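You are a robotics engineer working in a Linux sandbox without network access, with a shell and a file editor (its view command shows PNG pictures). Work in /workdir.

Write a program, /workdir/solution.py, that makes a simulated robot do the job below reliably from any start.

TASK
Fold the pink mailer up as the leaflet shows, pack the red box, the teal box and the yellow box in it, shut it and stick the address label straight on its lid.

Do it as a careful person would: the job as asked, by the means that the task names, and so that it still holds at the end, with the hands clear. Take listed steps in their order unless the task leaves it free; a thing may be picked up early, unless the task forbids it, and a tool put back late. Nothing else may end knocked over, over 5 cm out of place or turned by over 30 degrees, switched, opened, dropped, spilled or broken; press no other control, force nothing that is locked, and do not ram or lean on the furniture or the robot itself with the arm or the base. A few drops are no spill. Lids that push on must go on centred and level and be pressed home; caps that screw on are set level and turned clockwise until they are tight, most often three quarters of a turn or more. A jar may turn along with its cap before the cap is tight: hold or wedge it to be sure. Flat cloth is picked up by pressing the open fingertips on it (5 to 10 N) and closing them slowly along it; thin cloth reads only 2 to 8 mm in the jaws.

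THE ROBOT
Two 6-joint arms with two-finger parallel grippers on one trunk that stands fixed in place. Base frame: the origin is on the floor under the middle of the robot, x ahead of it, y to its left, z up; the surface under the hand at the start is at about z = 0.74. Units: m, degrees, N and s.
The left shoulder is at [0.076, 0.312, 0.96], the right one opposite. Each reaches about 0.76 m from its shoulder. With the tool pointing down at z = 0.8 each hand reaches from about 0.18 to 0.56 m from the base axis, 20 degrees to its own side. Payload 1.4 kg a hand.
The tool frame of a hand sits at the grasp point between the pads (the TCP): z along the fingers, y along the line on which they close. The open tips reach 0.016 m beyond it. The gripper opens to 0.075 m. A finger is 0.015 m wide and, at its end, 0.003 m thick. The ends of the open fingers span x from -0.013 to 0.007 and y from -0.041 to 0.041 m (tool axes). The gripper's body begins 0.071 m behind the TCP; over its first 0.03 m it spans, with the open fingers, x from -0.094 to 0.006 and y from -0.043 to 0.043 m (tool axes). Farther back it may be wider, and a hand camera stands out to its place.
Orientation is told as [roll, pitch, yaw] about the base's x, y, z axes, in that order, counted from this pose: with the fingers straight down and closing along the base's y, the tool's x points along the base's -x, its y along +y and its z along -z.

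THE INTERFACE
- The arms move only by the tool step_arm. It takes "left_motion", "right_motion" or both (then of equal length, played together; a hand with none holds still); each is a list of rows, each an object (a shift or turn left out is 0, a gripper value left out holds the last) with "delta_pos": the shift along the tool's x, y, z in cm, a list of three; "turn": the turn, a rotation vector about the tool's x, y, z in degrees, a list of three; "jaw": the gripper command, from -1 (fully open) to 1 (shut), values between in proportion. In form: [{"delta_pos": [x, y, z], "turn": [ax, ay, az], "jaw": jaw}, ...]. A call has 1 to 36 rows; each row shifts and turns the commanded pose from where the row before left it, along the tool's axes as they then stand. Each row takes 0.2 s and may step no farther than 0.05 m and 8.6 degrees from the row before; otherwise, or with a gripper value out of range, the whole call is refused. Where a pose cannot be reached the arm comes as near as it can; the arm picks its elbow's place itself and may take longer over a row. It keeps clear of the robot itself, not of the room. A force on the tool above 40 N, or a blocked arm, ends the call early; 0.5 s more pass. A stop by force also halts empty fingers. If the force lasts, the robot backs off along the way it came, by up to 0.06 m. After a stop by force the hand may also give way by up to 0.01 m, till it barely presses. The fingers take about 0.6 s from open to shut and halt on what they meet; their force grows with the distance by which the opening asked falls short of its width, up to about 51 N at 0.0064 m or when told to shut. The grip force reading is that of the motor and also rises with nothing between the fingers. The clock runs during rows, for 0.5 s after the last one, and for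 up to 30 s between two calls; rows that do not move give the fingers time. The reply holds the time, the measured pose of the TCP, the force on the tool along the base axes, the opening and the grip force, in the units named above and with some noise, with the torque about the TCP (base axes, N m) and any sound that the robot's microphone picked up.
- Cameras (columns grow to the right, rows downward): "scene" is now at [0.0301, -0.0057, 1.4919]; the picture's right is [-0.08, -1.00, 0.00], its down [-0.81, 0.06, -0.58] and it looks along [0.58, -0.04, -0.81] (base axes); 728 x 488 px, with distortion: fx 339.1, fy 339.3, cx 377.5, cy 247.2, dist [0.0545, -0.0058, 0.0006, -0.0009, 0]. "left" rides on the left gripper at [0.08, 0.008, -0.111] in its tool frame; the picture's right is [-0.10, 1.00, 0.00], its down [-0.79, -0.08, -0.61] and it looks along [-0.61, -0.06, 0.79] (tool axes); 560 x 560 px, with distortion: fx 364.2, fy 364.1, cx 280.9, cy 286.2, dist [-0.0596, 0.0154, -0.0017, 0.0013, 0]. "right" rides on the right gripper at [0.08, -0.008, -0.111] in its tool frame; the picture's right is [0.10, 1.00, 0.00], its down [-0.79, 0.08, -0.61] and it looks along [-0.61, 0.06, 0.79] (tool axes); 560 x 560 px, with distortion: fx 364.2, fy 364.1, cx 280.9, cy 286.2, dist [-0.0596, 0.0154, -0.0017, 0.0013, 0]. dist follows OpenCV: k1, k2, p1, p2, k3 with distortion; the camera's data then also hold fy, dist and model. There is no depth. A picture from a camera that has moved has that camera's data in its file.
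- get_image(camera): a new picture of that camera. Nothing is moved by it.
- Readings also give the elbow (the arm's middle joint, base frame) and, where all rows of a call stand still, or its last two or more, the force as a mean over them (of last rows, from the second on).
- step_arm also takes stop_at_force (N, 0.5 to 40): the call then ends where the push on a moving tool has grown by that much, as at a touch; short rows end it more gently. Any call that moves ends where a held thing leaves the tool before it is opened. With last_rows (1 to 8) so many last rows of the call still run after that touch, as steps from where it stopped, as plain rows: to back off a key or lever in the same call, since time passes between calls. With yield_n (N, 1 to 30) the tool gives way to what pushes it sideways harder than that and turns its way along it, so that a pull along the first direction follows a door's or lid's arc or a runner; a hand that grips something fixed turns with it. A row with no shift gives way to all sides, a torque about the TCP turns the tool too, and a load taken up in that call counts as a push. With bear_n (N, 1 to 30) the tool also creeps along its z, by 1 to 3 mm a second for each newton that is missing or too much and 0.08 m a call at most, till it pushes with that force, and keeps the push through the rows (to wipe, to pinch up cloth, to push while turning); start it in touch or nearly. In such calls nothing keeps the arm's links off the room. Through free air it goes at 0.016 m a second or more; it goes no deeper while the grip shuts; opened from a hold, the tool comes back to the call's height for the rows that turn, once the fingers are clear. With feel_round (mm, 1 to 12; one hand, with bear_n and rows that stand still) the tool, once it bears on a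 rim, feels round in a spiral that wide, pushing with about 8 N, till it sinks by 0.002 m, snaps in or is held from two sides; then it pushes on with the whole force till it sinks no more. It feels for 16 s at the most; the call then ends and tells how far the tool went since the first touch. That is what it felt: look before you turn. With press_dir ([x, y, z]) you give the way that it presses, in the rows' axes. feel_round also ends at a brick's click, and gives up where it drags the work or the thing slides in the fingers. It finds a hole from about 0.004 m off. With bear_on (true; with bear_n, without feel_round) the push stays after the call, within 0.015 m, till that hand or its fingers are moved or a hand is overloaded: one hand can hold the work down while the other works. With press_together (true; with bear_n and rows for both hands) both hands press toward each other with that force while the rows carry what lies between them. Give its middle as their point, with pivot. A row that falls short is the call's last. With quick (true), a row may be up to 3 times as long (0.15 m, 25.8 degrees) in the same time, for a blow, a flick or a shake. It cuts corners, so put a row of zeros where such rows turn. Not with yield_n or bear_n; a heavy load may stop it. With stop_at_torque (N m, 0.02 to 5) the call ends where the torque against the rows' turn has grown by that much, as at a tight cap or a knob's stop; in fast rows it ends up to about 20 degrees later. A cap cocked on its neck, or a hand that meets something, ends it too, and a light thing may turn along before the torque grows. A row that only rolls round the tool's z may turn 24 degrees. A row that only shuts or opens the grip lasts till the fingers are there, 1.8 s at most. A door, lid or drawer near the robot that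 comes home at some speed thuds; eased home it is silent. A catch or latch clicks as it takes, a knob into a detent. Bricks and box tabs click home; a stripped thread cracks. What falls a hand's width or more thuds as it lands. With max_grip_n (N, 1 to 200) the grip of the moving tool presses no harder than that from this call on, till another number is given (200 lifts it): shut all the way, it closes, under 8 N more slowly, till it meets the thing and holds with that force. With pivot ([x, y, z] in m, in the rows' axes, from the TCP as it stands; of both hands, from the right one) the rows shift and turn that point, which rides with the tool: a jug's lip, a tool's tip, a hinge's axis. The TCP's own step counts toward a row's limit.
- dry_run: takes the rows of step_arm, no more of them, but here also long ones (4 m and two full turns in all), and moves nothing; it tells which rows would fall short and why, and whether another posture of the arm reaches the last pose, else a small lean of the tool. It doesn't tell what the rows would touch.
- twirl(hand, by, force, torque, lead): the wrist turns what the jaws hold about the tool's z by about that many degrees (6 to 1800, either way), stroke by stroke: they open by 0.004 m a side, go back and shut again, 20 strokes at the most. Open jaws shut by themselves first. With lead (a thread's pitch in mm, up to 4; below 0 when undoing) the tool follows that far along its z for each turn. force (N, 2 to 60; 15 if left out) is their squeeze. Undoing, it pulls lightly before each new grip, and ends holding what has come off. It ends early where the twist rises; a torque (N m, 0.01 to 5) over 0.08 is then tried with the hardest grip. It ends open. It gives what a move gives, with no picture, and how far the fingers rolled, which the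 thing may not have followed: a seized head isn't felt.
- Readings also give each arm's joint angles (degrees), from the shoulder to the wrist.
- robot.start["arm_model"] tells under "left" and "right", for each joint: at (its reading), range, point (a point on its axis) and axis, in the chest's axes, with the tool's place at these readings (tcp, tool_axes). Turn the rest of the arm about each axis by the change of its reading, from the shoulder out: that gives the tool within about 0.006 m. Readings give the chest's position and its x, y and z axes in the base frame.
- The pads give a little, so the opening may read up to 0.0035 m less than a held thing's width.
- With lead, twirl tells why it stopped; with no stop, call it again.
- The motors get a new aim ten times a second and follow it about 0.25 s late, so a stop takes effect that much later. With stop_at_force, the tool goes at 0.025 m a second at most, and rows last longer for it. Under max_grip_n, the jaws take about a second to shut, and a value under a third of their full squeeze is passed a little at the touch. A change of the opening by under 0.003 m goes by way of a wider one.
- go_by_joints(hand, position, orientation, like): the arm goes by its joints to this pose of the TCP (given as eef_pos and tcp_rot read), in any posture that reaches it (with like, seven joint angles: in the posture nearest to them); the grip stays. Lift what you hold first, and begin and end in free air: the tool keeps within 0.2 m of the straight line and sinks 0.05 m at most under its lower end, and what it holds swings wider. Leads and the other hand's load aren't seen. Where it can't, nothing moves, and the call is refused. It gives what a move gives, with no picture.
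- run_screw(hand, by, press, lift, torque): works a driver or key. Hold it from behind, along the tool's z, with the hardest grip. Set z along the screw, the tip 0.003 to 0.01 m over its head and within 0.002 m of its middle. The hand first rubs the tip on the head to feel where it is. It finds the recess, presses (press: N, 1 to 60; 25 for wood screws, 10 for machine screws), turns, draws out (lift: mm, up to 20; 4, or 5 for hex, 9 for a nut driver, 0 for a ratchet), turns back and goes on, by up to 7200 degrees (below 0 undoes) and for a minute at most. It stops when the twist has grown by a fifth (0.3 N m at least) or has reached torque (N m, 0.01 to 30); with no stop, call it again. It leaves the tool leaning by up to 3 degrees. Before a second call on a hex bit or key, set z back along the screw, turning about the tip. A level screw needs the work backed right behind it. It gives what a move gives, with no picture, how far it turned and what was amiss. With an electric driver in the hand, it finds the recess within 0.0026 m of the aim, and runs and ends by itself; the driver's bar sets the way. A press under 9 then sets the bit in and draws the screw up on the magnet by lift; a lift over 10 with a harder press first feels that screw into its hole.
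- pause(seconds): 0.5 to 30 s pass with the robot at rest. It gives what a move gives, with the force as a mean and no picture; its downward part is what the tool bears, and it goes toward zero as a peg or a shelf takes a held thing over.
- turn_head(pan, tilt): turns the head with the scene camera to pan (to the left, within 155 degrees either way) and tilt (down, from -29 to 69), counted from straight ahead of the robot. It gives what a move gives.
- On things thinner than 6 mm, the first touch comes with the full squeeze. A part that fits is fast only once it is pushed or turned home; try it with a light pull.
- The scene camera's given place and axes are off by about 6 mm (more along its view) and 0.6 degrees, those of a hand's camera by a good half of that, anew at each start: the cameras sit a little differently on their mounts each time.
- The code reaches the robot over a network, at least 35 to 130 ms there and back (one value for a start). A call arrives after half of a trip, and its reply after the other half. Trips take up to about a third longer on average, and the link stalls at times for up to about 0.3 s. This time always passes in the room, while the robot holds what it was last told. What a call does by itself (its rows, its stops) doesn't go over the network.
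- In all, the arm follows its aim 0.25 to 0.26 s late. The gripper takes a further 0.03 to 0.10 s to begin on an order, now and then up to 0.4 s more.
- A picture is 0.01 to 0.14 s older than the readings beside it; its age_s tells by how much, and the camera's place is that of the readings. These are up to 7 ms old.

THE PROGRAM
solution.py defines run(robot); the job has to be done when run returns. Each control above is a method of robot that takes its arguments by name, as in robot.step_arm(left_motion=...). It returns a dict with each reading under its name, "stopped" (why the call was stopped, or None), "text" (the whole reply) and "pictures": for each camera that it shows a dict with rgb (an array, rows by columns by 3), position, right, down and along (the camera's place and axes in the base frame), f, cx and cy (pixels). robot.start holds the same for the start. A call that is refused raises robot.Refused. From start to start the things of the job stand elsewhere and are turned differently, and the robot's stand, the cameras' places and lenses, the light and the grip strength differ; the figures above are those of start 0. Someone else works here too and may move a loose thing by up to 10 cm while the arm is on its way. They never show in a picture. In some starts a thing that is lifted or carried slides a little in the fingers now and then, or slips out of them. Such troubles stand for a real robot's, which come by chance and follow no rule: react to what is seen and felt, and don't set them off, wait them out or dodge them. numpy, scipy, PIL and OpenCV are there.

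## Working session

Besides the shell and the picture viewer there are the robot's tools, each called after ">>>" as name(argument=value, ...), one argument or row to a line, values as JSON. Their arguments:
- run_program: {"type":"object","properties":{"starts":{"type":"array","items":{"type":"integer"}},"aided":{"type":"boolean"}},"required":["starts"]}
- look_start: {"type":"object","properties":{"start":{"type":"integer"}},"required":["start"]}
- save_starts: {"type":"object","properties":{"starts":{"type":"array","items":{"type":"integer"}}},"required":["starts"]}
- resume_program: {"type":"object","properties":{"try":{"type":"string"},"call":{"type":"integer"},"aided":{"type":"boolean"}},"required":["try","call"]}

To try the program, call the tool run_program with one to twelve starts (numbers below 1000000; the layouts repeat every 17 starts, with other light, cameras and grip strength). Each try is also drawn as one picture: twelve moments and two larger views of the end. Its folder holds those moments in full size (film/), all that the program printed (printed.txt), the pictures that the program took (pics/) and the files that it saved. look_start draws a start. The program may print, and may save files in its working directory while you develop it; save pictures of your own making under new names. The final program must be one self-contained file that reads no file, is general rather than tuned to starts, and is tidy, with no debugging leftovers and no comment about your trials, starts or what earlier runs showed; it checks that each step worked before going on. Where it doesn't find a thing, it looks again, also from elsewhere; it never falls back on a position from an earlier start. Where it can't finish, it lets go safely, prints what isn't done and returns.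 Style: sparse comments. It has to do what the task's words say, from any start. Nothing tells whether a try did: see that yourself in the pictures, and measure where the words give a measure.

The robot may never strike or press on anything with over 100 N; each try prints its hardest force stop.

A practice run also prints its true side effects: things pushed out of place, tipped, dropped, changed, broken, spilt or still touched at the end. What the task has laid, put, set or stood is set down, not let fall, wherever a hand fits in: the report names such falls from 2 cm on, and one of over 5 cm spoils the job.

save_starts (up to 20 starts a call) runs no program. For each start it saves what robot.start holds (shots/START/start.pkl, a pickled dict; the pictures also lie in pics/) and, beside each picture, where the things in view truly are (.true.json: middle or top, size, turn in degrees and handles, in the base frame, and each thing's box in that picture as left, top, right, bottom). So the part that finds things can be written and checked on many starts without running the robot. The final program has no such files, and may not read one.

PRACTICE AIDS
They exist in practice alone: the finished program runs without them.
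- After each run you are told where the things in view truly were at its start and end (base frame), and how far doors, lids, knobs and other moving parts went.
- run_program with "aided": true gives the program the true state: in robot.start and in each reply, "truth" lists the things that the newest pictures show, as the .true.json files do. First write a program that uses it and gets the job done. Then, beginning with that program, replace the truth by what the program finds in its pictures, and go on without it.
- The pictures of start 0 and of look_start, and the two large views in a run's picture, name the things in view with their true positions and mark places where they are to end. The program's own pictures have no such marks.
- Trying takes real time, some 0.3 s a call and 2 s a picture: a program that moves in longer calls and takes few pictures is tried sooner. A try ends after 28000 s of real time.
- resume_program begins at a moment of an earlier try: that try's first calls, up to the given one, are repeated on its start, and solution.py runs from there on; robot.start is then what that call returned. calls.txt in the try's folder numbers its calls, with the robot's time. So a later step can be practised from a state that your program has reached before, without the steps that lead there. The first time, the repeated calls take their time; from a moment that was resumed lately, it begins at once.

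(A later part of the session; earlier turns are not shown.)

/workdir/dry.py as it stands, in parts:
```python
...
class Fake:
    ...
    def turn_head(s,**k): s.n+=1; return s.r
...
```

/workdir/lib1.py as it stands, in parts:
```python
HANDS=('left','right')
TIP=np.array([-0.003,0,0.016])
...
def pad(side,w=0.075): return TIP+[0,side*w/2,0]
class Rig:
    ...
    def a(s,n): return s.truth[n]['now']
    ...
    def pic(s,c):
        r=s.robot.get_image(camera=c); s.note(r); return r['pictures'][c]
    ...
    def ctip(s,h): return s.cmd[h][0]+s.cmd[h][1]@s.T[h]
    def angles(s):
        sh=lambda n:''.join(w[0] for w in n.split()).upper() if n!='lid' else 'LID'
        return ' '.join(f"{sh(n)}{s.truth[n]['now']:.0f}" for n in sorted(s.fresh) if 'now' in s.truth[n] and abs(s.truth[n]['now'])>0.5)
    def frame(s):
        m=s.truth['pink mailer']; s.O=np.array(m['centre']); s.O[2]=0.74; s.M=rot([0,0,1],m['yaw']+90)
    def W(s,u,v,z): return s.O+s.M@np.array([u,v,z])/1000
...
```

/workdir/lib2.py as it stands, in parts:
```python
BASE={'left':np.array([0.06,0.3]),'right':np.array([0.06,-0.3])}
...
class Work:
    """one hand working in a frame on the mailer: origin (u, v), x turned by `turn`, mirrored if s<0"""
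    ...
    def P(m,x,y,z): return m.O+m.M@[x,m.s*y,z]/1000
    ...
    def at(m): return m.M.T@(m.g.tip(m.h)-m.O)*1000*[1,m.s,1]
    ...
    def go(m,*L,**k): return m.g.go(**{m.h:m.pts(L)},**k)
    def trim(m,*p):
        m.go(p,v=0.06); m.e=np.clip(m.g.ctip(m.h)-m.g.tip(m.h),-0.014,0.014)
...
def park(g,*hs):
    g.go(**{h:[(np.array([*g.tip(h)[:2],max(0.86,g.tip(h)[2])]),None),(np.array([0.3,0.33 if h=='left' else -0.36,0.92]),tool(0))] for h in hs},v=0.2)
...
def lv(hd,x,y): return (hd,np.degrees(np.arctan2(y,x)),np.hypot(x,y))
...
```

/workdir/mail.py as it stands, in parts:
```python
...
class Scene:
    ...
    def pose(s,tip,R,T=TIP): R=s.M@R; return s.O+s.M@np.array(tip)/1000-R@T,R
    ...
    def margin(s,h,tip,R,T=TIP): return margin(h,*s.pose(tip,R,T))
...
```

```bash
cd /workdir; cat body033.py; cat lib0.py; cat mail.py
```

```text
def overfold(g,m,hd,L,name,zend,lean):
    y=25
    z0=lift_edge(m,hd,y,L,(L-56,L))
    m.go((-5,y,z0+L+6,hd,0,15),(-28,y,z0+L,hd,0,20),v=0.08,tag='over')
    m.go((5,y,90,hd,0,15),(L+8,y,80),(L+18,y,30,hd,0,15),(L+14,y,z0+9,hd,0,20),v=0.15,tag='away')
    m.go((L-17,y,z0+9),(10,y,z0+0.5*L),(-25,y,z0+0.66*L,hd,0,lean),(-0.8*L,y,z0+0.5*L),v=0.1,tag='arc')
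    press_to(m,-0.82*L,y,z0+zend,(hd,0,lean))
    m.go((-0.7*L,y,45),(10,y,75),(L,y,85),v=0.15,tag='back')
def front_wall(g):
    hold(g,'right',28,0,90,0,22)
    overfold(g,Work(g,'left',-56,0,180),-90,61.5,'front wall',19,15)
    unhold(g,'right')
def flap(g):
    m=Work(g,'right',227.3,0,0); m.go((70,0,90,90,0,0),v=0.2)
    hold(g,'left',135,-15,90,180,25,via=90)
    overfold(g,m,90,56.2,'tuck flap',4,20)
    unhold(g,'left',90)
def back_wall(g):
    hold(g,'left',-32,0,90,180,16,via=90)
    m=Work(g,'right',118,0,0); L=110
    z0=lift_edge(m,90,0,L+2,(L-62,88))
    m.go((L+25,0,80,90,0,10),(L+35,0,30,90,0,25),(L+25,0,z0+9,90,0,32),v=0.15,tag='away')
    m=Work(g,'right'); m.trim(245,0,z0+9)
    m.go((200,0,z0+9,90,0,42),(145,0,z0+9,90,0,46),v=0.1,tag='under')
    m.trim(142,0,z0+6); m.go((142,0,z0-6),v=0.05,tag='low'); z0=m.at()[2]
    for u,z,l in ((112,-2,46),(88,0,46),(78,22,44),(60,42,40),(35,50,35),(8,42,30)):
        m.go((u,0,z0+z,90,0,l),v=0.1,tag='arc')
    g.pic('scene')
    press_to(m,0,0,z0+17,(90,0,25))
    g.pic('scene')
    m.go((20,0,40,90,0,35),(80,0,35,90,0,45),(150,0,35),(230,0,60,90,0,30),v=0.1,tag='back')
    unhold(g,'left',100); g.pic('scene'); print(g.angles())
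def run(robot):
    g=Rig(robot); g.pic('scene'); g.frame()
    front_wall(g); park(g,'left'); carry(g,'right',[0.38,-0.01,-90]); flap(g); g.pic('scene'); g.frame(); back_wall(g)
import numpy as np, cv2, pickle
from scipy.spatial.transform import Rotation as Rot
np.set_printoptions(precision=4,suppress=True,linewidth=200)
R0=np.diag([-1.,1,-1])
def rpy2R(a): return Rot.from_euler('xyz',a,degrees=True).as_matrix()@R0
def R2rpy(R): return Rot.from_matrix(R@R0).as_euler('xyz',degrees=True)
def ik(h,p,R):
    b=np.array([0.06,0.3 if h=='left' else -0.3,0.96]); W=p-R@np.array([0.044,0,0.1662])-b
    a=np.arctan2(W[1],W[0]); u=np.array([np.cos(a),np.sin(a),0]); n=np.array([-np.sin(a),np.cos(a),0])
    z=R[:,2]; side=np.arcsin(np.clip(z@n,-1,1)); ph=np.arctan2(-z[2],z@u)
    a5=np.sin(ph)*u+np.cos(ph)*np.array([0,0,1.])
    r=W@u-0.02-0.0741*np.cos(ph); hh=W[2]+0.0741*np.sin(ph)
    L1,L2=0.264,np.hypot(0.245,0.06); d=np.hypot(r,hh)
    c=(L1*L1+d*d-L2*L2)/(2*L1*d)
    if abs(c)>1: return None
    q2=np.pi/2-np.arctan2(hh,r)-np.arccos(c)
    e=np.array([r-L1*np.sin(q2),hh-L1*np.cos(q2)])
    fp=np.arctan2(0.06,0.245)-np.arctan2(e[1],e[0])
    q3=np.pi/2+fp-q2; q4=ph-fp
    y0=np.cross(z,-a5); roll=np.arctan2(R[:,0]@y0,R[:,0]@-a5)
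    s=1 if h=='right' else -1
    return np.degrees([s*a,q2,q3,q4,np.pi/2-s*side,s*roll])
LO=np.array([-148,-88,2,-88,2,-118.]);HI=np.array([173,118,175,88,178,118.])
def margin(h,p,R):
    q=ik(h,np.array(p,float),R)
    return -99 if q is None else min((q-LO).min(),(HI-q).min())
def camK(c): return np.array([[c['f'],0,c['cx']],[0,c.get('fy',c['f']),c['cy']],[0,0,1.]]),np.array(c['dist'],float)
def camR(c): return np.array([c['right'],c['down'],c['along']],float).T
def rays(c,uv):
    K,D=camK(c); n=cv2.undistortPoints(np.array(uv,float).reshape(-1,1,2),K,D).reshape(-1,2)
    return np.c_[n,np.ones(len(n))]@camR(c).T
def onz(c,uv,z):
    d=rays(c,uv); o=np.array(c['position']); return o+d*((z-o[2])/d[:,2])[:,None]
def proj(c,P):
    K,D=camK(c); X=(np.array(P,float).reshape(-1,3)-c['position'])@camR(c)
    x,y=X[:,0]/X[:,2],X[:,1]/X[:,2]; r=x*x+y*y; k=1+D[0]*r+D[1]*r*r+D[4]*r**3
    return np.c_[K[0,0]*(x*k+2*D[2]*x*y+D[3]*(r+2*x*x))+K[0,2],K[1,1]*(y*k+D[2]*(r+2*y*y)+2*D[3]*x*y)+K[1,2]]
def loadpic(path):
    import json
    c=json.load(open(path+'.json')); c['rgb']=cv2.imread(path+'.png')[:,:,::-1].copy(); c['position']=np.array(c['position']); return c
def plane_view(c,O,U,V,ur,vr,res):
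    us=np.arange(ur[1],ur[0],-res); vs=np.arange(vr[1],vr[0],-res)
    P=O+us[:,None,None]*U+vs[None,:,None]*V
    uv=proj(c,P.reshape(-1,3)).reshape(len(us),len(vs),2).astype(np.float32)
    return cv2.remap(c['rgb'],uv[...,0],uv[...,1],cv2.INTER_CUBIC)
# offline model of the mailer, and a viewer for planning
from lib0 import *
exec(open('/workdir/lib1.py').read()); exec(open('/workdir/lib2.py').read())
import geo
from scipy.spatial import cKDTree
rect=lambda u0,u1,v0,v1:[(u0,v0),(u1,v0),(u1,v1),(u0,v1)]
TREE={'B':(None,(0,0),(0,1),rect(-56,56,-90.7,90.7)),
 'FW':('B',(-56,0),(0,1),rect(-117.5,-56,-88.5,88.5)),'BW':('B',(56,0),(0,-1),rect(56,118,-88.5,88.5)),
 'LID':('BW',(118,0),(0,-1),rect(118,227.3,-82.7,82.7)),'TF':('LID',(227.3,0),(0,-1),[(227.3,-78),(265,-78),(283.5,-60),(283.5,60),(265,78),(227.3,78)])}
for n,s in (('L',1),('R',-1)):
    m=lambda P:[(u,s*v) for u,v in P]
    ear=[(57.5,88.5),(115.5,88.5),(115.5,113),(100,138.5),(57.5,138.5)]
    TREE[n+'FE']=('FW',(0,s*88.5),(s,0),m([(-u,v) for u,v in ear])); TREE[n+'BE']=('BW',(0,s*88.5),(s,0),m(ear))
    TREE[n+'OW']=('B',(0,s*90.7),(s,0),m(rect(-57,57,90.7,152.8))); TREE[n+'WT']=(n+'OW',(0,s*152.8),(s,0),m(rect(-55,55,152.8,157.5)))
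    TREE[n+'IW']=(n+'WT',(0,s*157.5),(s,0),m([(-53,157.5),(53,157.5),(51,218.5),(-51,218.5)]))
    TREE[n+'LW']=('LID',(0,s*82.7),(s,0),m([(120,82.7),(222,82.7),(203,136),(165,136),(140,118)]))
def frames(A):
    F={}
    for k,(p,h,ax,poly) in TREE.items():
        if p is None: F[k]=(np.eye(3),np.array([0,0,.8])); continue
        R,t=F[p]; Q=rot([*ax,0],A.get(k,0)); h=np.array([*h,0.]); F[k]=(R@Q,t+R@(h-Q@h))
    return F
_pc={}
def flat(k,st=2.5):
    if k not in _pc:
        P=np.array(TREE[k][3],np.float32); lo,hi=P.min(0),P.max(0)
        G=np.array([(u,v) for u in np.arange(lo[0],hi[0],st) for v in np.arange(lo[1],hi[1],st) if cv2.pointPolygonTest(P,(float(u),float(v)),False)>=0])
        E=np.vstack([np.linspace(a,b,int(np.linalg.norm(b-a)/st)+2) for a,b in zip(P,np.roll(P,-1,0))]); G=np.vstack([G,E]); _pc[k]=np.c_[G,np.zeros(len(G))]
    return _pc[k]
def mcloud(A,only=None,skip=()):
    F=frames(A); K=[k for k in TREE if (only is None or k in only) and k not in skip]
    P=[flat(k)@F[k][0].T+F[k][1] for k in K]; return np.vstack(P),np.concatenate([[k]*len(p) for k,p in zip(K,P)])
class Scene:
    def __init__(s,x,y,a): s.O=np.array([x,y,0.74]); s.M=rot(Z,a)
    def pose(s,tip,R,T=TIP): R=s.M@R; return s.O+s.M@np.array(tip)/1000-R@T,R
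    def hand(s,h,tip,R,w=0,T=TIP):
        p,Rw=s.pose(tip,R,T); P,N=geo.cloud(h,p,Rw,w); return (P-s.O)@s.M*1000,N
    def margin(s,h,tip,R,T=TIP): return margin(h,*s.pose(tip,R,T))
    def wrist(s,tip,R,T=TIP): p,Rw=s.pose(tip,R,T); return (p-Rw@[0.044,0,0.166])*1000
def dist(H,C,lim=40):
    d,i=cKDTree(C[0]).query(H[0],distance_upper_bound=lim); j=d.argmin()
    return (round(d[j],1),H[1][j],C[1][i[j]]) if np.isfinite(d[j]) else (lim,'-','-')
def view(items,path='/workdir/tmp/a.png',views=((180,25),(90,10),(180,89)),sc=1.0,c=(0,0,70)):
    rows=[]
    for A,hands in items:
        C=mcloud(A); P=[C[0]]+[H[0] for H in hands]
        col=[np.array([[(hash(k)%50)+120,120+(hash(k)//7%60),235] for k in C[1]],float)]+[np.tile([[90,90,90],[150,110,40]][i%2],(len(H[0]),1)).astype(float) for i,H in enumerate(hands)]
        P=np.vstack(P)-c; col=np.vstack(col); row=[]
        for az,el in views:
            az,el=np.radians([az,el]); d=np.array([np.cos(az)*np.cos(el),np.sin(az)*np.cos(el),np.sin(el)]); r=np.array([-np.sin(az),np.cos(az),0]); up=np.cross(d,r)
            im=np.full((330,440,3),255,np.uint8); z=P@d
            for j in np.argsort(z): cv2.circle(im,(int(220+sc*P[j]@r),int(165-sc*P[j]@up)),2,tuple(np.clip(col[j]*(1+z[j]/350),0,255).tolist()),-1)
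            row.append(im)
        rows.append(np.hstack(row))
    cv2.imwrite(path,np.vstack(rows))
```

```bash
cd /workdir; ls start0/pics shots/5 shots/5/pics runs/034* runs/028_start5 tmp | head -120; cat geo.py; cat runs/028_start5/solution.py | sed -n '/def ears/,$p' | cut -c1-260 | head -60
```

```text
runs/028_start5:
calls.txt
film
film.png
pics
printed.txt
solution.py
state.pkl

runs/034_start14:
calls.txt
film
film.png
pics
printed.txt
solution.py
state.pkl

runs/034_start15:
calls.txt
film
film.png
pics
printed.txt
solution.py
state.pkl

runs/034_start9:
calls.txt
film
film.png
pics
printed.txt
solution.py
state.pkl

shots/5:
pics
start.pkl

shots/5/pics:
000_left.json
000_left.png
000_left.true.json
000_right.json
000_right.png
000_right.true.json
000_scene.json
000_scene.png
000_scene.true.json

start0/pics:
000_left.json
000_left.png
000_right.json
000_right.png
000_scene.json
000_scene.png

tmp:
a.png
b.png
c.png
m0.png
m12.png
m6.png
touch.py
# geometric model of the hands and the mailer, for planning only
from lib0 import *
from scipy.spatial import cKDTree, ConvexHull
def rot(axis,deg): return Rot.from_rotvec(np.array(axis,float)/np.linalg.norm(axis)*np.radians(deg)).as_matrix()
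def surf(V,step=0.004):
    V=np.array(V,float); H=ConvexHull(V); out=[]
    for a,b,c in V[H.simplices]:
        n=int(np.ceil(max(np.linalg.norm(b-a),np.linalg.norm(c-a),np.linalg.norm(b-c))/step)); i,j=np.meshgrid(np.arange(n+1),np.arange(n+1)); k=i+j<=n
        out.append(a+np.outer(i[k]/n,b-a)+np.outer(j[k]/n,c-a))
    P=np.vstack(out); _,ix=np.unique(np.round(P/step*1.3).astype(int),axis=0,return_index=True)
    return np.vstack([V[H.vertices],P[ix]])
def box(x,y,z): return np.array([[a,b,c] for a in x for b in y for c in z])
def cyl(p,q,r):
    p=np.array(p,float);q=np.array(q,float);d=(q-p)/np.linalg.norm(q-p);a=np.cross(d,[.3,.5,.8]);a/=np.linalg.norm(a);b=np.cross(d,a)
    return np.array([e+r*(np.cos(t)*a+np.sin(t)*b) for e in(p,q) for t in np.arange(12)*np.pi/6])
PROF=[(0,-.007,.0025),(.026,-.028,.006),(.045,-.052,.014),(.056,-.075,.019),(.064,-.094,.022),(.087,-.094,.022)]
FING=[np.array([[x,y,0.016-h] for h,x0,t in PROF[i:i+2] for x in(x0,.007) for y in(0,t)]) for i in range(5)]
def camparts(s): 
    c=np.array([0.08,-0.008*s,-0.111]); al=np.array([-0.607,0.0607*s,0.792]); ri=np.array([0.0995*s,0.995,0]); dn=np.cross(al,ri)
    return [c+box([-.013,.013],[-.013,.013],[-.024,-0.002])@np.array([ri,dn,al]),cyl([-.02,0,-.125],c-al*.014,0.005)]
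BODY=[box([-.094,.006],[-.043,.043],[-.071,-.101]),cyl([-.044,0,-.1],[-.044,0,-.15],.031)]
# wrist pieces in the frame (a5, lateral, tool z) at the wrist point
WR=[cyl([0,0,.02],[0,0,-.035],.031)]
# link 4 in the frame (a5, n, d) at the wrist point
L4=[cyl([.03,0,0],[.085,0,0],.031),box([.0,.07],[-.03,.03],[-.074,-.035]),cyl([0,-.04,-.0741],[0,.04,-.0741],.033)]
# forearm in the frame (along, n, up) at the wrist pitch point
FA=[box([-.255,-.02],[-.028,.028],[-.028,.03])]
UA=[box([-.02,.29],[-.05,.05],[-.035,.035])]
_c={}
def S(key,L,step):
    if key not in _c: _c[key]=[surf(V,step) for V in L]
    return _c[key]
def parts(h,p,R,w,cloud=True):
    s=1 if h=='right' else -1; out={}
    f=(lambda k,L,st:S(k,L,st)) if cloud else (lambda k,L,st:L)
    for k,sd in (('f+',1),('f-',-1)): out[k]=[(V*[1,sd,1]+[0,sd*w/2,0])@R.T+p for V in f('f',FING,.003)]
    out['body']=[V@R.T+p for V in f('b',BODY,.005)]
    out['cam']=[V@R.T+p for V in f('c'+h,camparts(s),.004)]
    b=np.array([0.06,-0.3*s,0.96]); Wp=p-R@np.array([0.044,0,0.1662]); Wd=Wp-b
    a=np.arctan2(Wd[1],Wd[0]); u=np.array([np.cos(a),np.sin(a),0]); n=np.array([-np.sin(a),np.cos(a),0]); z=R[:,2]; Z=np.array([0,0,1.])
    ph=np.arctan2(-z[2],z@u); a5=np.sin(ph)*u+np.cos(ph)*Z; d=np.cos(ph)*u-np.sin(ph)*Z
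    out['wrist']=[V@np.array([a5,np.cross(z,a5),z])+Wp for V in f('w',WR,.006)]
    out['l4']=[V@np.array([a5,n,d])+Wp for V in f('l4',L4,.006)]
    q=ik(h,p,R)
    if q is not None:
        fp=np.radians(q[1]+q[2]-90); al=np.cos(fp)*u-np.sin(fp)*Z; up=np.sin(fp)*u+np.cos(fp)*Z
        out['fore']=[V@np.array([al,n,up])+Wp-0.0741*d for V in f('fa',FA,.008)]
        q2=np.radians(q[1]); al=np.sin(q2)*u+np.cos(q2)*Z
        out['upper']=[V@np.array([al,n,np.cross(al,n)])+b+0.02*u for V in f('ua',UA,.012)]
    return out
def cloud(h,p,R,w):
    o=parts(h,p,R,w); N=[];P=[]
    for k,L in o.items():
        for V in L: P.append(V); N+=[k]*len(V)
    return np.vstack(P),np.array(N)
def armdist(A,B):
    (P,N),(Q,K)=A,B; d,i=cKDTree(P).query(Q,distance_upper_bound=0.08); j=d.argmin()
    return (d[j],N[i[j]],K[j]) if np.isfinite(d[j]) else (0.08,'-','-')
def platdist(C):
    P,N=C; k=N!='upper'; P=P[k]; e=np.c_[P[:,0]-0.165,P[:,2]-0.862]
    d=np.linalg.norm(np.maximum(e,0),axis=1)+np.minimum(e.max(1),0); i=d.argmin(); return d[i],N[k][i]
def tabledist(C):
    P,N=C; k=(N!='f+')&(N!='f-'); i=P[k,2].argmin(); return P[k][i,2]-0.74,N[k][i]
def ears(g,s):
    m=Side(g,s); m.hold(); o=(-15,95,40)
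    m.go((-105,135,110,*o,1),(-108,125,30,*o),v=0.2); m.trim(-108,122,17)
    m.go((-60,122,17),(-25,110,17),v=0.1,tag='f1')
    for p in ((-18,75,17,-25,95,40),(-35,55,17),(-50,48,17),(-62,45,17)):
        m.go(p,v=0.1,tag='f')
        if g.a(m.n+'front ear')>152: break
    g.pic('scene')
    m.go((-15,70,25),(-5,130,35),(20,175,45,0,90,42),(110,175,40),v=0.15,tag='f out'); m.go((112,122,22),v=0.1); m.trim(110,120,17)
    m.go((60,120,17),(25,110,17,-10,110,42),v=0.1,tag='b1')
    for p in ((15,75,17,-30,140,45),(35,55,17),(50,48,17),(62,45,17)):
        m.go(p,v=0.1,tag='b')
        if g.a(m.n+'back ear')>152: break
    g.pic('scene')
    m.go((15,65,25),(0,90,80,-10,130,30),(-10,120,110),v=0.15,tag='b out')
    g.go(**{m.o:[(m.P(-20,-35,20),None),(m.P(-30,-40,100),None)]},v=0.15)
def run(robot):
    g=Rig(robot); g.pic('scene'); g.frame()
    ears(g,1); g.pic('scene'); g.frame(); ears(g,-1); park(g,*HANDS); g.pic('scene'); print(g.angles())
STATE= b'\x80\x04\x95\x9e+\x00\x00\x00\x00\x00\x00}\x94(G@Sffffff(}\x94(\x8c\x04left\x94\x8c\x16numpy._core.multiarray\x94\x8c\x0c_reconstruct\x94\x93\x94\x8c\x05numpy\x94\x8c\x07ndarray\x94\x93\x94K\x00\x85\x94C\x01b\x94\x87\x94R\x94(K\x01K\x03\x85\x94h\x06\x
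```

View /workdir/start0/pics/000_scene.png

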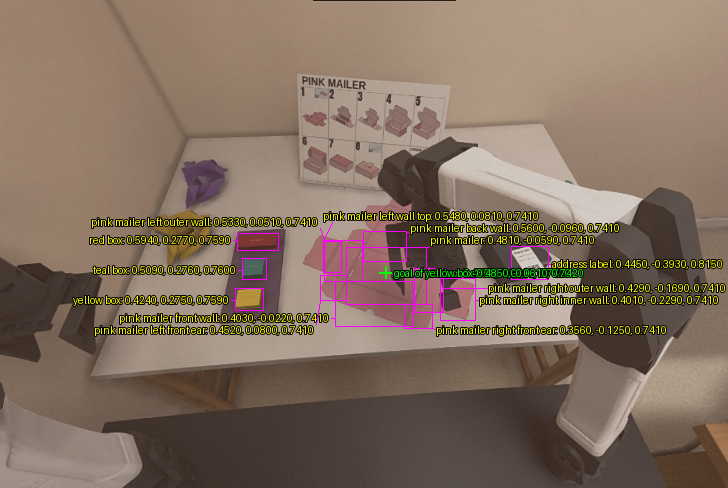

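```bash
cd /workdir; cut -c1-230 runs/028_start5/printed.txt; tail -30 runs/028_start5/calls.txt | cut -c1-120; ls runs/028_start5/pics; cat sheet.py; grep -n "class Side" -A16 runs/028_start5/solution.py | cut -c1-250
```

```text
resumed 115.7 115.7
hold  r c[-21 -39 -32] m[-20.2 -32.2 2.7] e[1 0 1] F[-8. -3. 30.5] | M[0 0 1] -91/0 BW65 FW83 LBE-8 LFE-32 LID-6 RBE-7 RFE-32
f1   l c[-27 111 7] m[-25.4 114.2 15.3] e[0 0 1] F[-1.3 1.2 0.8] | M[0 0 1] -91/0 BW65 FW86 LBE-8 LFE51 RBE-7 RFE-32
f   l c[-20 76 7] m[-19.4 79. 16.5] e[0 0 0] F[-1.4 1.5 1.2] | M[0 0 1] -91/0 BW65 FW83 LBE-8 LFE100 RBE-7 RFE-32
f   l c[-37 56 7] m[-32.1 57.1 15.4] e[0 -1 0] F[1.6 1. 0. ] | M[0 0 1] -91/0 BW65 FW82 LBE-8 LFE149 RBE-7 RFE-32
f   l c[-52 49 7] m[-42.4 51.7 11.3] e[0 -1 1] F[2.7 0.5 -0.8] | M[0 0 1] -91/0 BW65 FW82 LBE-8 LFE172 RBE-7 RFE-32
f out  l c[108 176 30] m[108.2 173.2 41.5] e[0 -1 0] F[-2.9 -0.3 0.2] | M[0 0 1] -91/0 BW65 FW82 LBE-8 LFE89 RBE-7 RFE-32
b1   l c[28 108 5] m[30.2 108.9 7.1] e[0 1 1] F[1.2 0. -0.4] | M[0 1 1] -91/0 BW74 FW82 LBE53 LFE89 RBE-7 RFE-32
b   l c[18 73 5] m[21.2 75. 12.9] e[0 0 1] F[0.5 -0.4 0.5] | M[0 1 1] -91/0 BW69 FW82 LBE103 LFE91 RBE-7 RFE-32
b   l c[38 53 5] m[35.9 57.4 12.7] e[0 0 1] F[-1.5 2.4 0.9] | M[0 1 1] -91/0 BW56 FW82 LBE135 LFE106 RBE-6 RFE-32
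b   l c[53 46 5] m[46.8 51.5 12.4] e[1 1 1] F[-3.1 2.7 -0.2] | M[1 0 1] -92/0 BW40 FW82 LBE149 LFE90 RBE-3 RFE-32
b   l c[65 43 5] m[53.5 48.5 12. ] e[1 2 0] F[-4.4 2.3 3.3] | M[1 0 1] -92/0 BW23 FW82 LBE153 LFE89 RBE-1 RFE-32
b out  l c[-7 118 98] m[-2.4 114.1 102.8] e[0 -1 0] F[0.9 -0.8 -0.5] | M[1 0 1] -92/0 BW34 FW82 LBE79 LFE74 RBE-2 RFE-32
!! wrists 104 None
   >> None ['left hand out of reach, approached as far as the arm can: row 2 (row 2: the arm would meet the other arm; short by 0.006 m and 1.0 degrees)']
!! wrists 134 None
   >> None ['left hand out of reach, approached as far as the arm can: row 1 (row 1: the arm would meet the other arm; short by 0.01 m and 1.0 degrees)']
   >> None ['left hand out of reach, approached as far as the arm can: row 1 (row 1: the arm would meet the other arm; short by 0.012 m and 0.0 degrees)']
hold  l c[-15 67 107] m[-15.2 66.8 107.3] e[0 0 0] F[-0.9 1.2 0. ] | M[0 0 1] -92/0 BW34 FW82 LBE79 LFE74 RBE-2 RFE-32
   >> None ["right hand out of reach, approached as far as the arm can: row 1 (row 1: the arm would meet the robot's body; short by 0.005 m and 0.0 degrees)"]
f1   r c[-25 -110 17] m[-28.3 -108.2 16.2] e[0 0 0] F[-1.5 -0.8 1.2] | M[78 14 2] -86/1 FW83 LBE79 LFE74 RBE-3 RFE-44
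f   r c[-18 -75 17] m[-26.1 -74.1 15.6] e[0 1 0] F[-0.6 -0.1 1.4] | M[83 14 1] -86/0 FW83 LBE79 LFE74 RBE-3 RFE-31
f   r c[-35 -55 17] m[-40.1 -53.3 14.3] e[1 1 0] F[1.6 -1.5 -1.4] | M[83 14 1] -86/0 BW37 FW83 LBE79 LFE74 RFE-31
f   r c[-50 -48 17] m[-54.8 -45.1 15.1] e[1 1 0] F[0. -0.6 -1.8] | M[83 14 1] -86/0 BW37 FW83 LBE79 LFE74 RFE-31
f   r c[-62 -45 17] m[-67.3 -41.3 15.4] e[1 1 0] F[1.7 -0.6 -1.7] | M[83 14 1] -86/0 BW37 FW83 LBE79 LFE74 RFE-31
f out  r c[110 -175 40] m[107.7 -174.4 39.1] e[0 -1 1] F[-3.8 1. 0.7] | M[83 14 1] -86/0 FW83 LBE79 LFE74 RBE-3
b1   r c[ 32 -113 23] m[ 28.2 -107.4 18.9] e[1 1 0] F[2.1 -0.2 -0.2] | M[81 14 1] -86/0 FW82 LBE79 LFE74 RBE-3
b   r c[22 -78 23] m[18.5 -74. 20.9] e[1 1 0] F[1.2 0. 0.4] | M[57 10 3] -93/1 BW39 FW69 LBE79 LFE74 LOW1 RBE-7 ROW-1
b   r c[42 -58 23] m[38.3 -52.5 25.2] e[1 0 1] F[-0.7 -1.4 0.6] | M[57 10 3] -93/1 BW39 FW69 LBE79 LFE74 LOW1 RBE-7 ROW-1
b   r c[57 -51 23] m[53.5 -45.3 25.6] e[1 0 1] F[-1. -0.7 0.1] | M[57 10 3] -93/1 BW39 FW69 LBE79 LFE74 LOW1 RBE-7 ROW-1
b   r c[69 -48 23] m[65. -42. 25.3] e[1 0 1] F[-0.2 -0.9 1.4] | M[57 10 3] -93/1 BW39 FW69 LBE79 LFE74 LOW1 RBE-7 ROW-1
b out  r c[ -3 -123 116] m[ -9.5 -118.3 108.6] e[0 1 0] F[0.1 0. -1.1] | M[52 9 3] -94/1 FW68 LBE79 LFE74 LOW1 RBE-7 RFE-25 ROW-1
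FW65 RBE-7 RFE-24 ROW-1
120 139.6 s step_arm
121 140.3 s step_arm
122 140.4 s get_image
123 142.6 s step_arm
124 144.1 s step_arm
125 144.2 s get_image
126 145.2 s step_arm
127 145.9 s step_arm
128 146.7 s step_arm
129 149.1 s step_arm
130 149.8 s step_arm
131 151.4 s step_arm
132 152.4 s step_arm
133 153.3 s step_arm
134 154.1 s step_arm
135 154.8 s step_arm
136 154.9 s get_image
137 158.1 s step_arm
138 159.2 s step_arm
139 160.0 s step_arm
140 161.8 s step_arm
141 163.3 s step_arm
142 164.3 s step_arm
143 165.0 s step_arm
144 165.8 s step_arm
145 165.8 s get_image
146 168.0 s step_arm
147 170.0 s step_arm
148 172.7 s step_arm
149 172.9 s get_image
129_scene.json
129_scene.png
130_scene.json
130_scene.png
141_scene.json
141_scene.png
151_scene.json
151_scene.png
154_scene.json
154_scene.png
166_scene.json
166_scene.png
176_scene.json
176_scene.png
180_scene.json
180_scene.png
import cv2, numpy as np, glob, sys, os
# usage: sheet.py run pattern [cols] [scale] [from] [to]
run=sorted(glob.glob('/workdir/runs/*'))[-1] if sys.argv[1]=='-' else glob.glob('/workdir/runs/'+sys.argv[1]+'_*')[0]
f=[x for x in sorted(glob.glob(run+'/pics/*.png'),key=lambda p:int(os.path.basename(p).split('_')[0])) if any(k in os.path.basename(x) for k in sys.argv[2].split(',')) or sys.argv[2]=='all']
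cols=int(sys.argv[3]) if len(sys.argv)>3 else 3; sc=float(sys.argv[4]) if len(sys.argv)>4 else 1
f=f[int(sys.argv[5]) if len(sys.argv)>5 else 0:int(sys.argv[6]) if len(sys.argv)>6 else None]
ims=[]
for n in f:
    i=cv2.imread(n)
    if 'scene' in n: i=cv2.resize(i[60:420,200:560],(560,560),interpolation=cv2.INTER_CUBIC)
    else: i=cv2.rotate(i,cv2.ROTATE_180)
    i=cv2.resize(i,None,fx=sc,fy=sc,interpolation=cv2.INTER_AREA if sc<1 else cv2.INTER_CUBIC)
    cv2.putText(i,os.path.basename(n)[:-4],(4,16),0,0.55,(0,255,255),1); ims.append(i)
while len(ims)%cols: ims.append(np.zeros_like(ims[0]))
cv2.imwrite('/workdir/tmp/a.png',np.vstack([np.hstack(ims[k:k+cols]) for k in range(0,len(ims),cols)])); print(run,len(f))
198:class Side:
199-    """mirror: s=+1 works on the left side with the left hand"""
200-    def __init__(m,g,s): m.g=g; m.s=s; m.h,m.o=HANDS[::s]; m.e=np.zeros(3); m.n='left ' if s>0 else 'right '
201-    def P(m,u,v,z): return m.g.W(u,m.s*v,z)
202-    def R(m,hd,ld=0,l=0): return m.g.M@tool(m.s*hd,m.s*ld,l)
203-    def pts(m,L): return [(m.P(*p[:3])+m.e,m.R(*p[3:6]) if len(p)>3 else None,*p[6:]) for p in L]
204-    def go(m,*L,**k): return m.g.go(**{m.h:m.pts(L)},**k)
205-    def trim(m,u,v,z):
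206-        settle(m.g,**{m.h:m.P(u,v,z)},n=1); m.e=m.g.ctip(m.h)-m.g.tip(m.h); m.e=np.clip(m.e,-0.012,0.012)
207-    def hold(m,u=-20,v=-35,depth=28):
208-        g=m.g; p=m.P(u,v,0); d=g.M.T@[*(BASE[m.o]-p[:2]),0]; r=np.linalg.norm(d)
209-        side=np.interp(r,[0.42,0.6],[0,25]); R=g.M@tool(0,np.degrees(np.arctan2(-m.s*side,-18)),np.hypot(18,side))
210-        touch(g,m.o,u,m.s*v,R,depth=depth,via=95); g.show('hold',[m.o])
211-def park(g,*hs):
212-    g.go(**{h:[(np.array([*g.tip(h)[:2],max(0.86,g.tip(h)[2])]),None),(np.array([0.3,0.33 if h=='left' else -0.36,0.92]),tool(0))] for h in hs},v=0.2)
213-def ears(g,s):
214-    m=Side(g,s); m.hold(); o=(-15,95,40)
```

View /workdir/runs/028_start5/film.png

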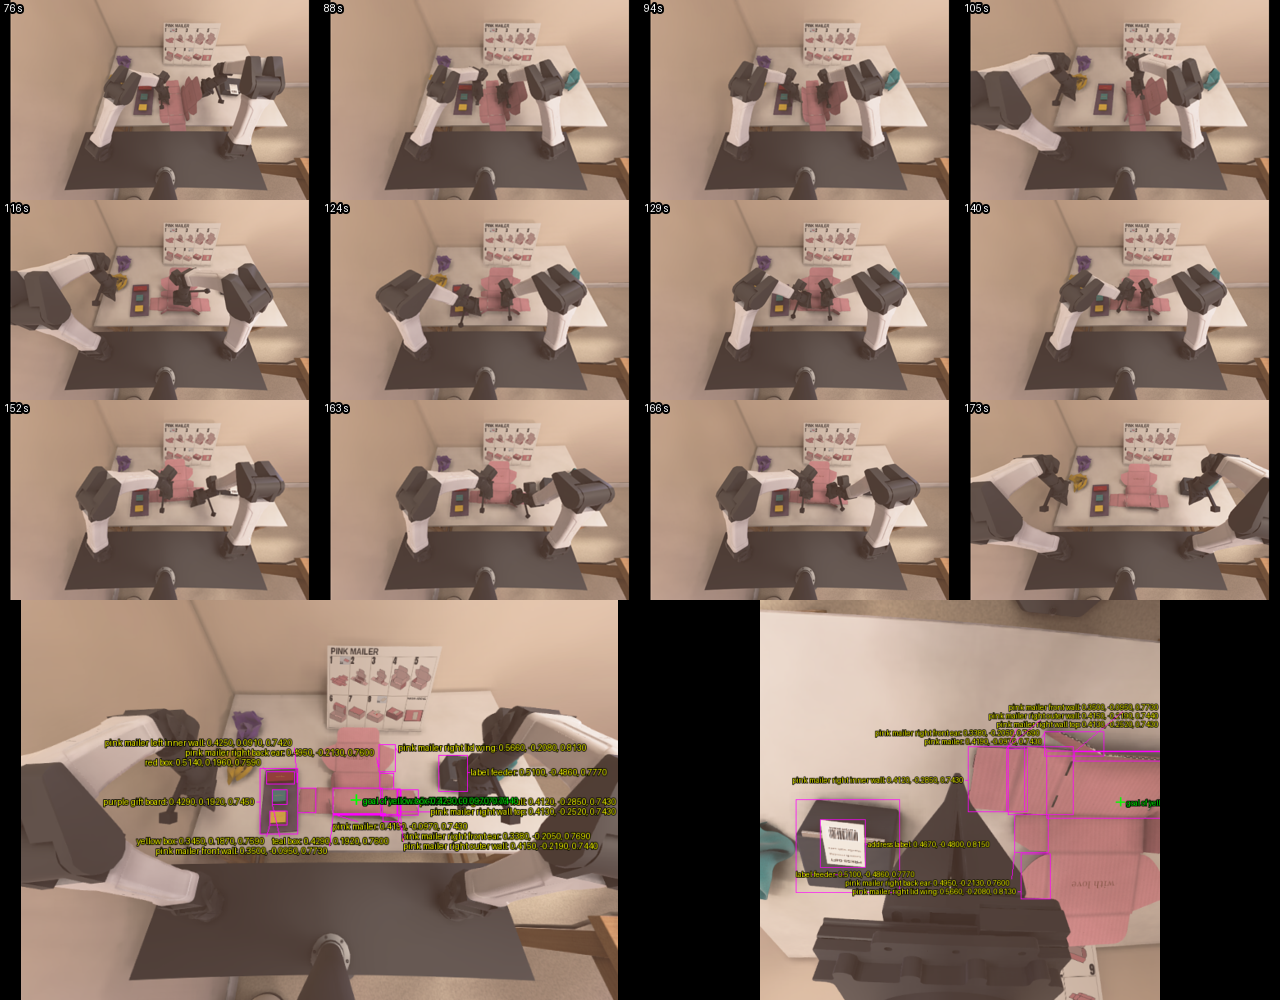

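```bash
cd /workdir; cp body.py body034.py; cat > body.py <<'E'
def tipz(g,h,side):
    p,R=g.pose(h); return (p+R@pad(side,g.r[h+'_grip_width']))[2]*1000-740
def best_heading(m,x,opts,ld=0,l=0):
    return max(opts,key=lambda hd:min(margin(m.h,m.P(x,0,10)-m.R(hd,ld,k)@TIP,m.R(hd,ld,k)) for k in (0,l)))
def pinch(m,L,name,y=0,d=4,F=5,depth=14,top=35,tx=0):
    g,h=m.g,m.h; hd=best_heading(m,30,(90,-90),180,top)
    side=int(np.sign(m.R(hd)[:,1]@-m.M[:,0])); g.T[h]=TIP
    o=lambda r:lv(hd,-r,tx); c=37.5-d
    roll=lambda:np.degrees(np.arcsin((tipz(g,h,-side)-tipz(g,h,side))/g.r[h+'_grip_width']/1000))
    m.go((c,y,60,*o(-7),-1),(c,y,32),v=0.2); m.trim(c,y,18)
    m.go((c,y,4.6-depth),v=0.06); zo=tipz(g,h,-side); r1=roll()
    m.go((c,y,-depth,*o(0)),(c,y,4.6-depth,*o(8)),v=0.06,w=20); zi=tipz(g,h,side); r2=roll()
    r0=np.degrees(np.arcsin((zo-zi)/75)); rc=r0-0.5
    for i in range(3):
        m.go((c,y,-depth,*o(rc)),v=0.06,w=20); r=roll()
        print(f'   level {rc:.1f} -> {r:.1f} out {tipz(g,h,-side)-zo:.1f} in {tipz(g,h,side)-zi:.1f}')
        if abs(r-r0)<0.4: break
        rc+=r0-r
    g.go(**{h:(None,None,1)},opts=dict(max_grip_n=F),wait=2); w=g.r[h+'_grip_width']
    print(f'{name} zo {zo:.1f} zi {zi:.1f} r {r1:.1f} {r2:.1f} r0 {r0:.1f} at {m.at().round(1)} w {w*1000:.1f} gf {g.r[h+"_grasp_force"]} out {tipz(g,h,-side)-zo:.1f} in {tipz(g,h,side)-zi:.1f}')
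    if w>0.045:
        g.T[h]=pad(side,w)
        for r in (12,top):
            g.go(**{h:(None,m.R(*o(r)))},w=25); g.pic(h)
            print(f'   up {roll():.1f} w {g.r[h+"_grip_width"]*1000:.1f} in {tipz(g,h,side)-zi:.1f}',g.angles())
        g.T[h]=TIP
    g.go(**{h:(None,None,-1)},opts=dict(max_grip_n=200)); g.go(**{h:[(g.ctip(h)+[0,0,0.03],None),(g.ctip(h)+[0,0,0.08],m.R(hd))]})
    g.pic('scene'); g.frame(); print('   rest',g.angles())
def run(robot):
    g=Rig(robot); robot.turn_head(pan=0,tilt=60); g.pic('scene'); g.frame()
    for name,(u,v,t,L) in dict(RIW=(0,-155,-90,63.5),RBE=(80,-88.5,-90,50),RLW=(184,-82.7,-90,53.3),FW=(-56,30,180,61.5),LIW=(0,155,90,63.5),LBE=(80,88.5,90,50),LLW=(184,82.7,90,53.3)).items():
        p=g.W(u,v,0); h=min(HANDS,key=lambda h:np.linalg.norm(p[:2]-BASE[h]))
        m=Work(g,h,u,v,t); hd=best_heading(m,30,(90,-90),180,35); R=m.R(hd,180,35)
        if margin(h,m.P(0,0,0)-R@TIP,R)<3 or m.P(30,0,0)[0]<0.26: print('skip',name); continue
        park(g,'left' if h=='right' else 'right')
        pinch(m,L,name,d=(75-L)/2-3)
E
./mk
```

```text
00:25:03
```

>>> run_program(
  starts=[5,14],
  aided=true,
)

```text
start 5: the program ran to its end; ended at 68 s after 49 calls; force stops 0; side effects: none; picture: runs/035_start5/film.png
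truly, at the start (base frame, m): pink mailer middle [0.427, -0.176, 0.741], turned -110.0 degrees; red box middle [0.524, 0.158, 0.759], turned -91.0 degrees; pink mailer inside top [0.431, -0.178, 0.742], turned -110.0 degrees; teal box middle [0.439, 0.16, 0.76], turned -91.0 degrees; yellow box middle [0.354, 0.161, 0.759], turned -91.0 degrees; address label middle [0.467, -0.48, 0.815], turned -98.0 degrees; pink mailer right front ear middle [0.308, -0.253, 0.741], turned to -0.0 degrees (shut 90.0, open 0.0); pink mailer right outer wall middle [0.385, -0.291, 0.741], turned to -0.0 degrees (shut 90.0, open 0.0); pink mailer front wall middle [0.345, -0.147, 0.741], turned to 0.0 degrees (shut 90.0, open 0.0); pink mailer right wall top middle [0.374, -0.322, 0.741], turned to 0.0 degrees (shut 90.0, open 0.0); purple gift board middle [0.439, 0.16, 0.745], turned -91.0 degrees; pink mailer right inner wall middle [0.362, -0.353, 0.741], turned to 0.0 degrees (shut 90.0, open 0.0); pink mailer left front ear middle [0.385, -0.041, 0.741], turned to -0.0 degrees (shut 90.0, open 0.0); pink mailer right back ear middle [0.468, -0.312, 0.741], turned to 0.0 degrees (shut 90.0, open 0.0); pink mailer back wall middle [0.509, -0.206, 0.741], turned to -0.0 degrees (shut 90.0, open 0.0); pink mailer left inner wall middle [0.491, 0.0, 0.741], turned to 0.0 degrees (shut 90.0, open 0.0)
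truly, at the end (base frame, m): pink mailer middle [0.413, -0.176, 0.741], turned -109.0 degrees; red box middle [0.524, 0.158, 0.759], turned -91.0 degrees; pink mailer inside top [0.416, -0.177, 0.742], turned -109.0 degrees; teal box middle [0.439, 0.16, 0.76], turned -91.0 degrees; yellow box middle [0.354, 0.161, 0.759], turned -91.0 degrees; pink mailer front wall middle [0.331, -0.148, 0.741], turned to 0.1 degrees (shut 90.0, open 0.0); pink mailer left front ear middle [0.368, -0.041, 0.741], turned to 0.1 degrees (shut 90.0, open 0.0); pink mailer left outer wall middle [0.452, -0.06, 0.741], turned to 0.0 degrees (shut 90.0, open 0.0); pink mailer right front ear middle [0.295, -0.255, 0.741], turned to 0.1 degrees (shut 90.0, open 0.0); pink mailer left wall top middle [0.463, -0.029, 0.741], turned to 0.0 degrees (shut 90.0, open 0.0); pink mailer back wall middle [0.495, -0.204, 0.741], turned to -0.1 degrees (shut 90.0, open 0.0); pink mailer right outer wall middle [0.373, -0.291, 0.741], turned to 0.1 degrees (shut 90.0, open 0.0); pink mailer left inner wall middle [0.473, 0.002, 0.741], turned to 0.0 degrees (shut 90.0, open 0.0); pink mailer left back ear middle [0.53, -0.096, 0.741], turned to 0.0 degrees (shut 90.0, open 0.0); pink mailer right wall top middle [0.363, -0.323, 0.741], turned to -0.7 degrees (shut 90.0, open 0.0); pink mailer right back ear middle [0.457, -0.31, 0.746], turned to 12.5 degrees (shut 90.0, open 0.0)
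truly, parts that move: pink mailer right front ear turns from 90 (shut) to 0 (open) degrees: -0 at the start, -0 to 0.1 on the way, 0.1 at the end; pink mailer right outer wall turns from 90 (shut) to 0 (open) degrees: -0 at the start, -0.1 to 0.1 on the way, 0.1 at the end; pink mailer front wall turns from 90 (shut) to 0 (open) degrees: 0 at the start, 0 to 1.1 on the way, 0.1 at the end; pink mailer right wall top turns from 90 (shut) to 0 (open) degrees: 0 at the start, -0.9 to 1 on the way, -0.7 at the end; pink mailer right inner wall turns from 90 (shut) to 0 (open) degrees: 0 at the start, 0 to 1 on the way, 0.8 at the end; pink mailer left front ear turns from 90 (shut) to 0 (open) degrees: -0 at the start, -0 to 0.1 on the way, 0.1 at the end; pink mailer right back ear turns from 90 (shut) to 0 (open) degrees: 0 at the start, 0 to 36.4 on the way, 12.5 at the end; pink mailer back wall turns from 90 (shut) to 0 (open) degrees: -0 at the start, -0.1 to 0.1 on the way, -0.1 at the end
   level -0.9 -> 0.2 out 0.2 in -0.5
   level -1.5 -> -0.2 out 0.2 in -0.1
RIW zo -0.7 zi -0.2 r -6.6 6.3 r0 -0.4 at [38.7  1.7 -0.5] w 61.2 gf 4.2 out 0.3 in -0.4
   up 11.7 w 47.2 in 1.4 RIW1
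   up 34.7 w 18.7 in 6.1 
   rest RIW1 RWT-1
   level -1.1 -> 0.0 out 0.9 in 0.0
   level -1.8 -> -0.1 out 0.7 in 0.0
   level -2.3 -> -0.2 out 0.5 in -0.0
RBE zo -1.0 zi -0.2 r -6.7 7.5 r0 -0.6 at [31.5  1.9 -0.4] w 50.0 gf 3.3 out 0.4 in -0.1
   up 12.1 w 47.2 in 1.8 RBE13 RIW1 RWT-1
   up 35.7 w 47.2 in 6.8 RBE36 RIW1 RWT-1
   rest RBE12 RIW1 RWT-1
skip RLW
   level -1.8 -> -2.3 out -0.5 in 0.7
   level -0.9 -> -2.2 out -0.6 in 0.6
   level -0.0 -> -1.9 out -0.3 in 0.5
FW zo 0.8 zi 2.6 r -6.8 6.3 r0 -1.3 at [29.  -1.6  1.9] w 63.7 gf 6.2 out -0.2 in 0.6
   up 9.0 w 32.0 in -0.2 FW1 RWT-1
solution.py:261: RuntimeWarning: invalid value encountered in scalar divide
  roll=lambda:np.degrees(np.arcsin((tipz(g,h,-side)-tipz(g,h,side))/g.r[h+'_grip_width']/1000))
   up nan w 0.0 in 0.5 RWT-1
   rest RBE12 RWT-1
skip LIW
skip LBE
skip LLW

start 14: the program ran to its end; ended at 108 s after 75 calls; force stops 0; side effects: none; picture: runs/035_start14/film.png
truly, at the start (base frame, m): pink mailer middle [0.376, -0.178, 0.741], turned -88.0 degrees; red box middle [0.366, 0.179, 0.759], turned -167.0 degrees; pink mailer inside top [0.38, -0.178, 0.742], turned -88.0 degrees; teal box middle [0.347, 0.261, 0.76], turned -167.0 degrees; yellow box middle [0.327, 0.344, 0.759], turned -167.0 degrees; address label middle [0.404, -0.51, 0.815], turned -96.0 degrees; pink mailer left inner wall middle [0.368, 0.01, 0.741], turned to 0.0 degrees (shut 90.0, open 0.0); pink mailer front wall middle [0.289, -0.182, 0.741], turned to 0.0 degrees (shut 90.0, open 0.0); pink mailer left wall top middle [0.369, -0.023, 0.741], turned to 0.0 degrees (shut 90.0, open 0.0); pink mailer left front ear middle [0.286, -0.069, 0.741], turned to -0.0 degrees (shut 90.0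, open 0.0); pink mailer left outer wall middle [0.37, -0.056, 0.741], turned to -0.0 degrees (shut 90.0, open 0.0); purple gift board middle [0.347, 0.261, 0.745], turned -167.0 degrees; pink mailer right front ear middle [0.295, -0.295, 0.741], turned to -0.0 degrees (shut 90.0, open 0.0); pink mailer right outer wall middle [0.381, -0.3, 0.741], turned to -0.0 degrees (shut 90.0, open 0.0); pink mailer left back ear middle [0.456, -0.061, 0.741], turned to 0.0 degrees (shut 90.0, open 0.0); pink mailer back wall middle [0.463, -0.174, 0.741], turned to -0.0 degrees (shut 90.0, open 0.0)
truly, at the end (base frame, m): pink mailer middle [0.364, -0.193, 0.741], turned -86.0 degrees; red box middle [0.366, 0.179, 0.759], turned -167.0 degrees; pink mailer inside top [0.368, -0.192, 0.742], turned -86.0 degrees; teal box middle [0.347, 0.261, 0.76], turned -167.0 degrees; yellow box middle [0.327, 0.344, 0.759], turned -167.0 degrees; address label middle [0.404, -0.51, 0.815], turned -96.0 degrees; pink mailer left back ear middle [0.442, -0.074, 0.741], turned to 0.1 degrees (shut 90.0, open 0.0); pink mailer left outer wall middle [0.356, -0.071, 0.741], turned to -0.0 degrees (shut 90.0, open 0.0); pink mailer left wall top middle [0.354, -0.038, 0.741], turned to -0.1 degrees (shut 90.0, open 0.0); pink mailer left lid wing middle [0.531, -0.076, 0.741], turned to 0.2 degrees (shut 90.0, open 0.0); pink mailer left inner wall middle [0.352, -0.005, 0.741], turned to 0.2 degrees (shut 90.0, open 0.0); pink mailer back wall middle [0.451, -0.187, 0.741], turned to -0.0 degrees (shut 90.0, open 0.0); pink mailer lid middle [0.536, -0.182, 0.741], turned to 0.0 degrees (shut 90.0, open 0.0); pink mailer left front ear middle [0.272, -0.085, 0.741], turned to 0.1 degrees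 (shut 90.0, open 0.0); purple gift board middle [0.347, 0.261, 0.745], turned -167.0 degrees; pink mailer front wall middle [0.277, -0.198, 0.741], turned to 0.2 degrees (shut 90.0, open 0.0)
truly, parts that move: pink mailer left inner wall turns from 90 (shut) to 0 (open) degrees: 0 at the start, 0 to 0.9 on the way, 0.2 at the end; pink mailer front wall turns from 90 (shut) to 0 (open) degrees: 0 at the start, 0 to 0.2 on the way, 0.2 at the end; pink mailer left wall top turns from 90 (shut) to 0 (open) degrees: 0 at the start, -0.5 to 0.7 on the way, -0.1 at the end; pink mailer left front ear turns from 90 (shut) to 0 (open) degrees: -0 at the start, -0 to 0.1 on the way, 0.1 at the end; pink mailer left outer wall turns from 90 (shut) to 0 (open) degrees: -0 at the start, -0.2 to 0.1 on the way, -0 at the end; pink mailer right front ear turns from 90 (shut) to 0 (open) degrees: -0 at the start, -0 to -0 on the way, 0 at the end; pink mailer right outer wall turns from 90 (shut) to 0 (open) degrees: -0 at the start, -0.3 to 0.3 on the way, 0.1 at the end; pink mailer left back ear turns from 90 (shut) to 0 (open) degrees: 0 at the start, 0 to 0.2 on the way, 0.1 at the end
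   level -2.1 -> -1.8 out 0.3 in 0.5
RIW zo -0.9 zi 1.2 r -6.4 7.1 r0 -1.6 at [33.   2.5  0.1] w 64.0 gf 4.6 out -0.3 in 0.3
   up 11.0 w 63.7 in 0.2 RIW8 RWT8
   up 35.9 w 46.1 in 0.8 RIW5 RWT-3
   rest RIW7 RWT-2
   level -2.5 -> -1.6 out 1.1 in 0.6
   level -2.9 -> -2.2 out -0.1 in 0.1
RBE zo -1.1 zi 1.5 r -6.5 7.6 r0 -2.0 at [27.2  1.4  0.6] w 55.4 gf 4.1 out 0.3 in 0.4
   up 11.8 w 41.9 in 0.4 RIW7 RWT-1
   up 35.2 w 13.9 in 1.2 RIW7 RWT-1
   rest RIW7 RWT-1
skip RLW
   level -0.8 -> -0.2 out 0.3 in 0.1
FW zo -0.5 zi -0.1 r -6.8 6.9 r0 -0.3 at [34.7 -1.3 -0.5] w 67.2 gf 3.4 out 0.0 in -0.4
   up 10.7 w 53.1 in 1.0 RWT-1
   up 33.5 w 27.9 in 5.5 RWT-1
   rest RWT-1
   level -1.1 -> 0.2 out 0.7 in -0.4
   level -1.9 -> -0.7 out -0.3 in -0.2
LIW zo 1.7 zi 2.5 r -6.1 7.8 r0 -0.6 at [36.1 -1.8  2. ] w 58.2 gf 3.5 out -0.2 in -0.1
   up 12.9 w 43.1 in 0.5 
   up 36.7 w 15.5 in 3.4 
   rest 
   level -1.0 -> 0.4 out 0.6 in -0.5
   level -1.8 -> -0.2 out -0.2 in -0.6
LBE zo 1.3 zi 1.9 r -5.9 8.0 r0 -0.5 at [29.2 -2.   1.4] w 55.3 gf 4.1 out -0.3 in -0.1
   up 12.9 w 38.6 in 0.7 
   up 36.1 w 13.7 in 3.0 
   rest 
skip LLW
```

```bash
cd /workdir; python3 sheet.py 035 right,left 6 0.4; ls runs/035_start14/pics | head -40; python3 - <<'E'
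import cv2,glob,numpy as np
f=sorted(glob.glob('/workdir/runs/035_start14/pics/*_right.png'))
ims=[cv2.resize(cv2.imread(n)[200:400,130:430],None,fx=2,fy=2,interpolation=cv2.INTER_CUBIC) for n in f[1:7]]
cv2.imwrite('/workdir/tmp/a.png',np.vstack([np.hstack(ims[i:i+2]) for i in (0,2,4)]))
E
```

```text
/workdir/runs/035_start5 8
000_left.json
000_left.png
000_right.json
000_right.png
000_scene.json
000_scene.png
002_scene.json
002_scene.png
013_right.json
013_right.png
015_right.json
015_right.png
019_scene.json
019_scene.png
031_right.json
031_right.png
033_right.json
033_right.png
037_scene.json
037_scene.png
048_right.json
048_right.png
050_right.json
050_right.png
054_scene.json
054_scene.png
066_right.json
066_right.png
068_right.json
068_right.png
072_scene.json
072_scene.png
084_right.json
084_right.png
086_right.json
086_right.png
090_scene.json
090_scene.png
```

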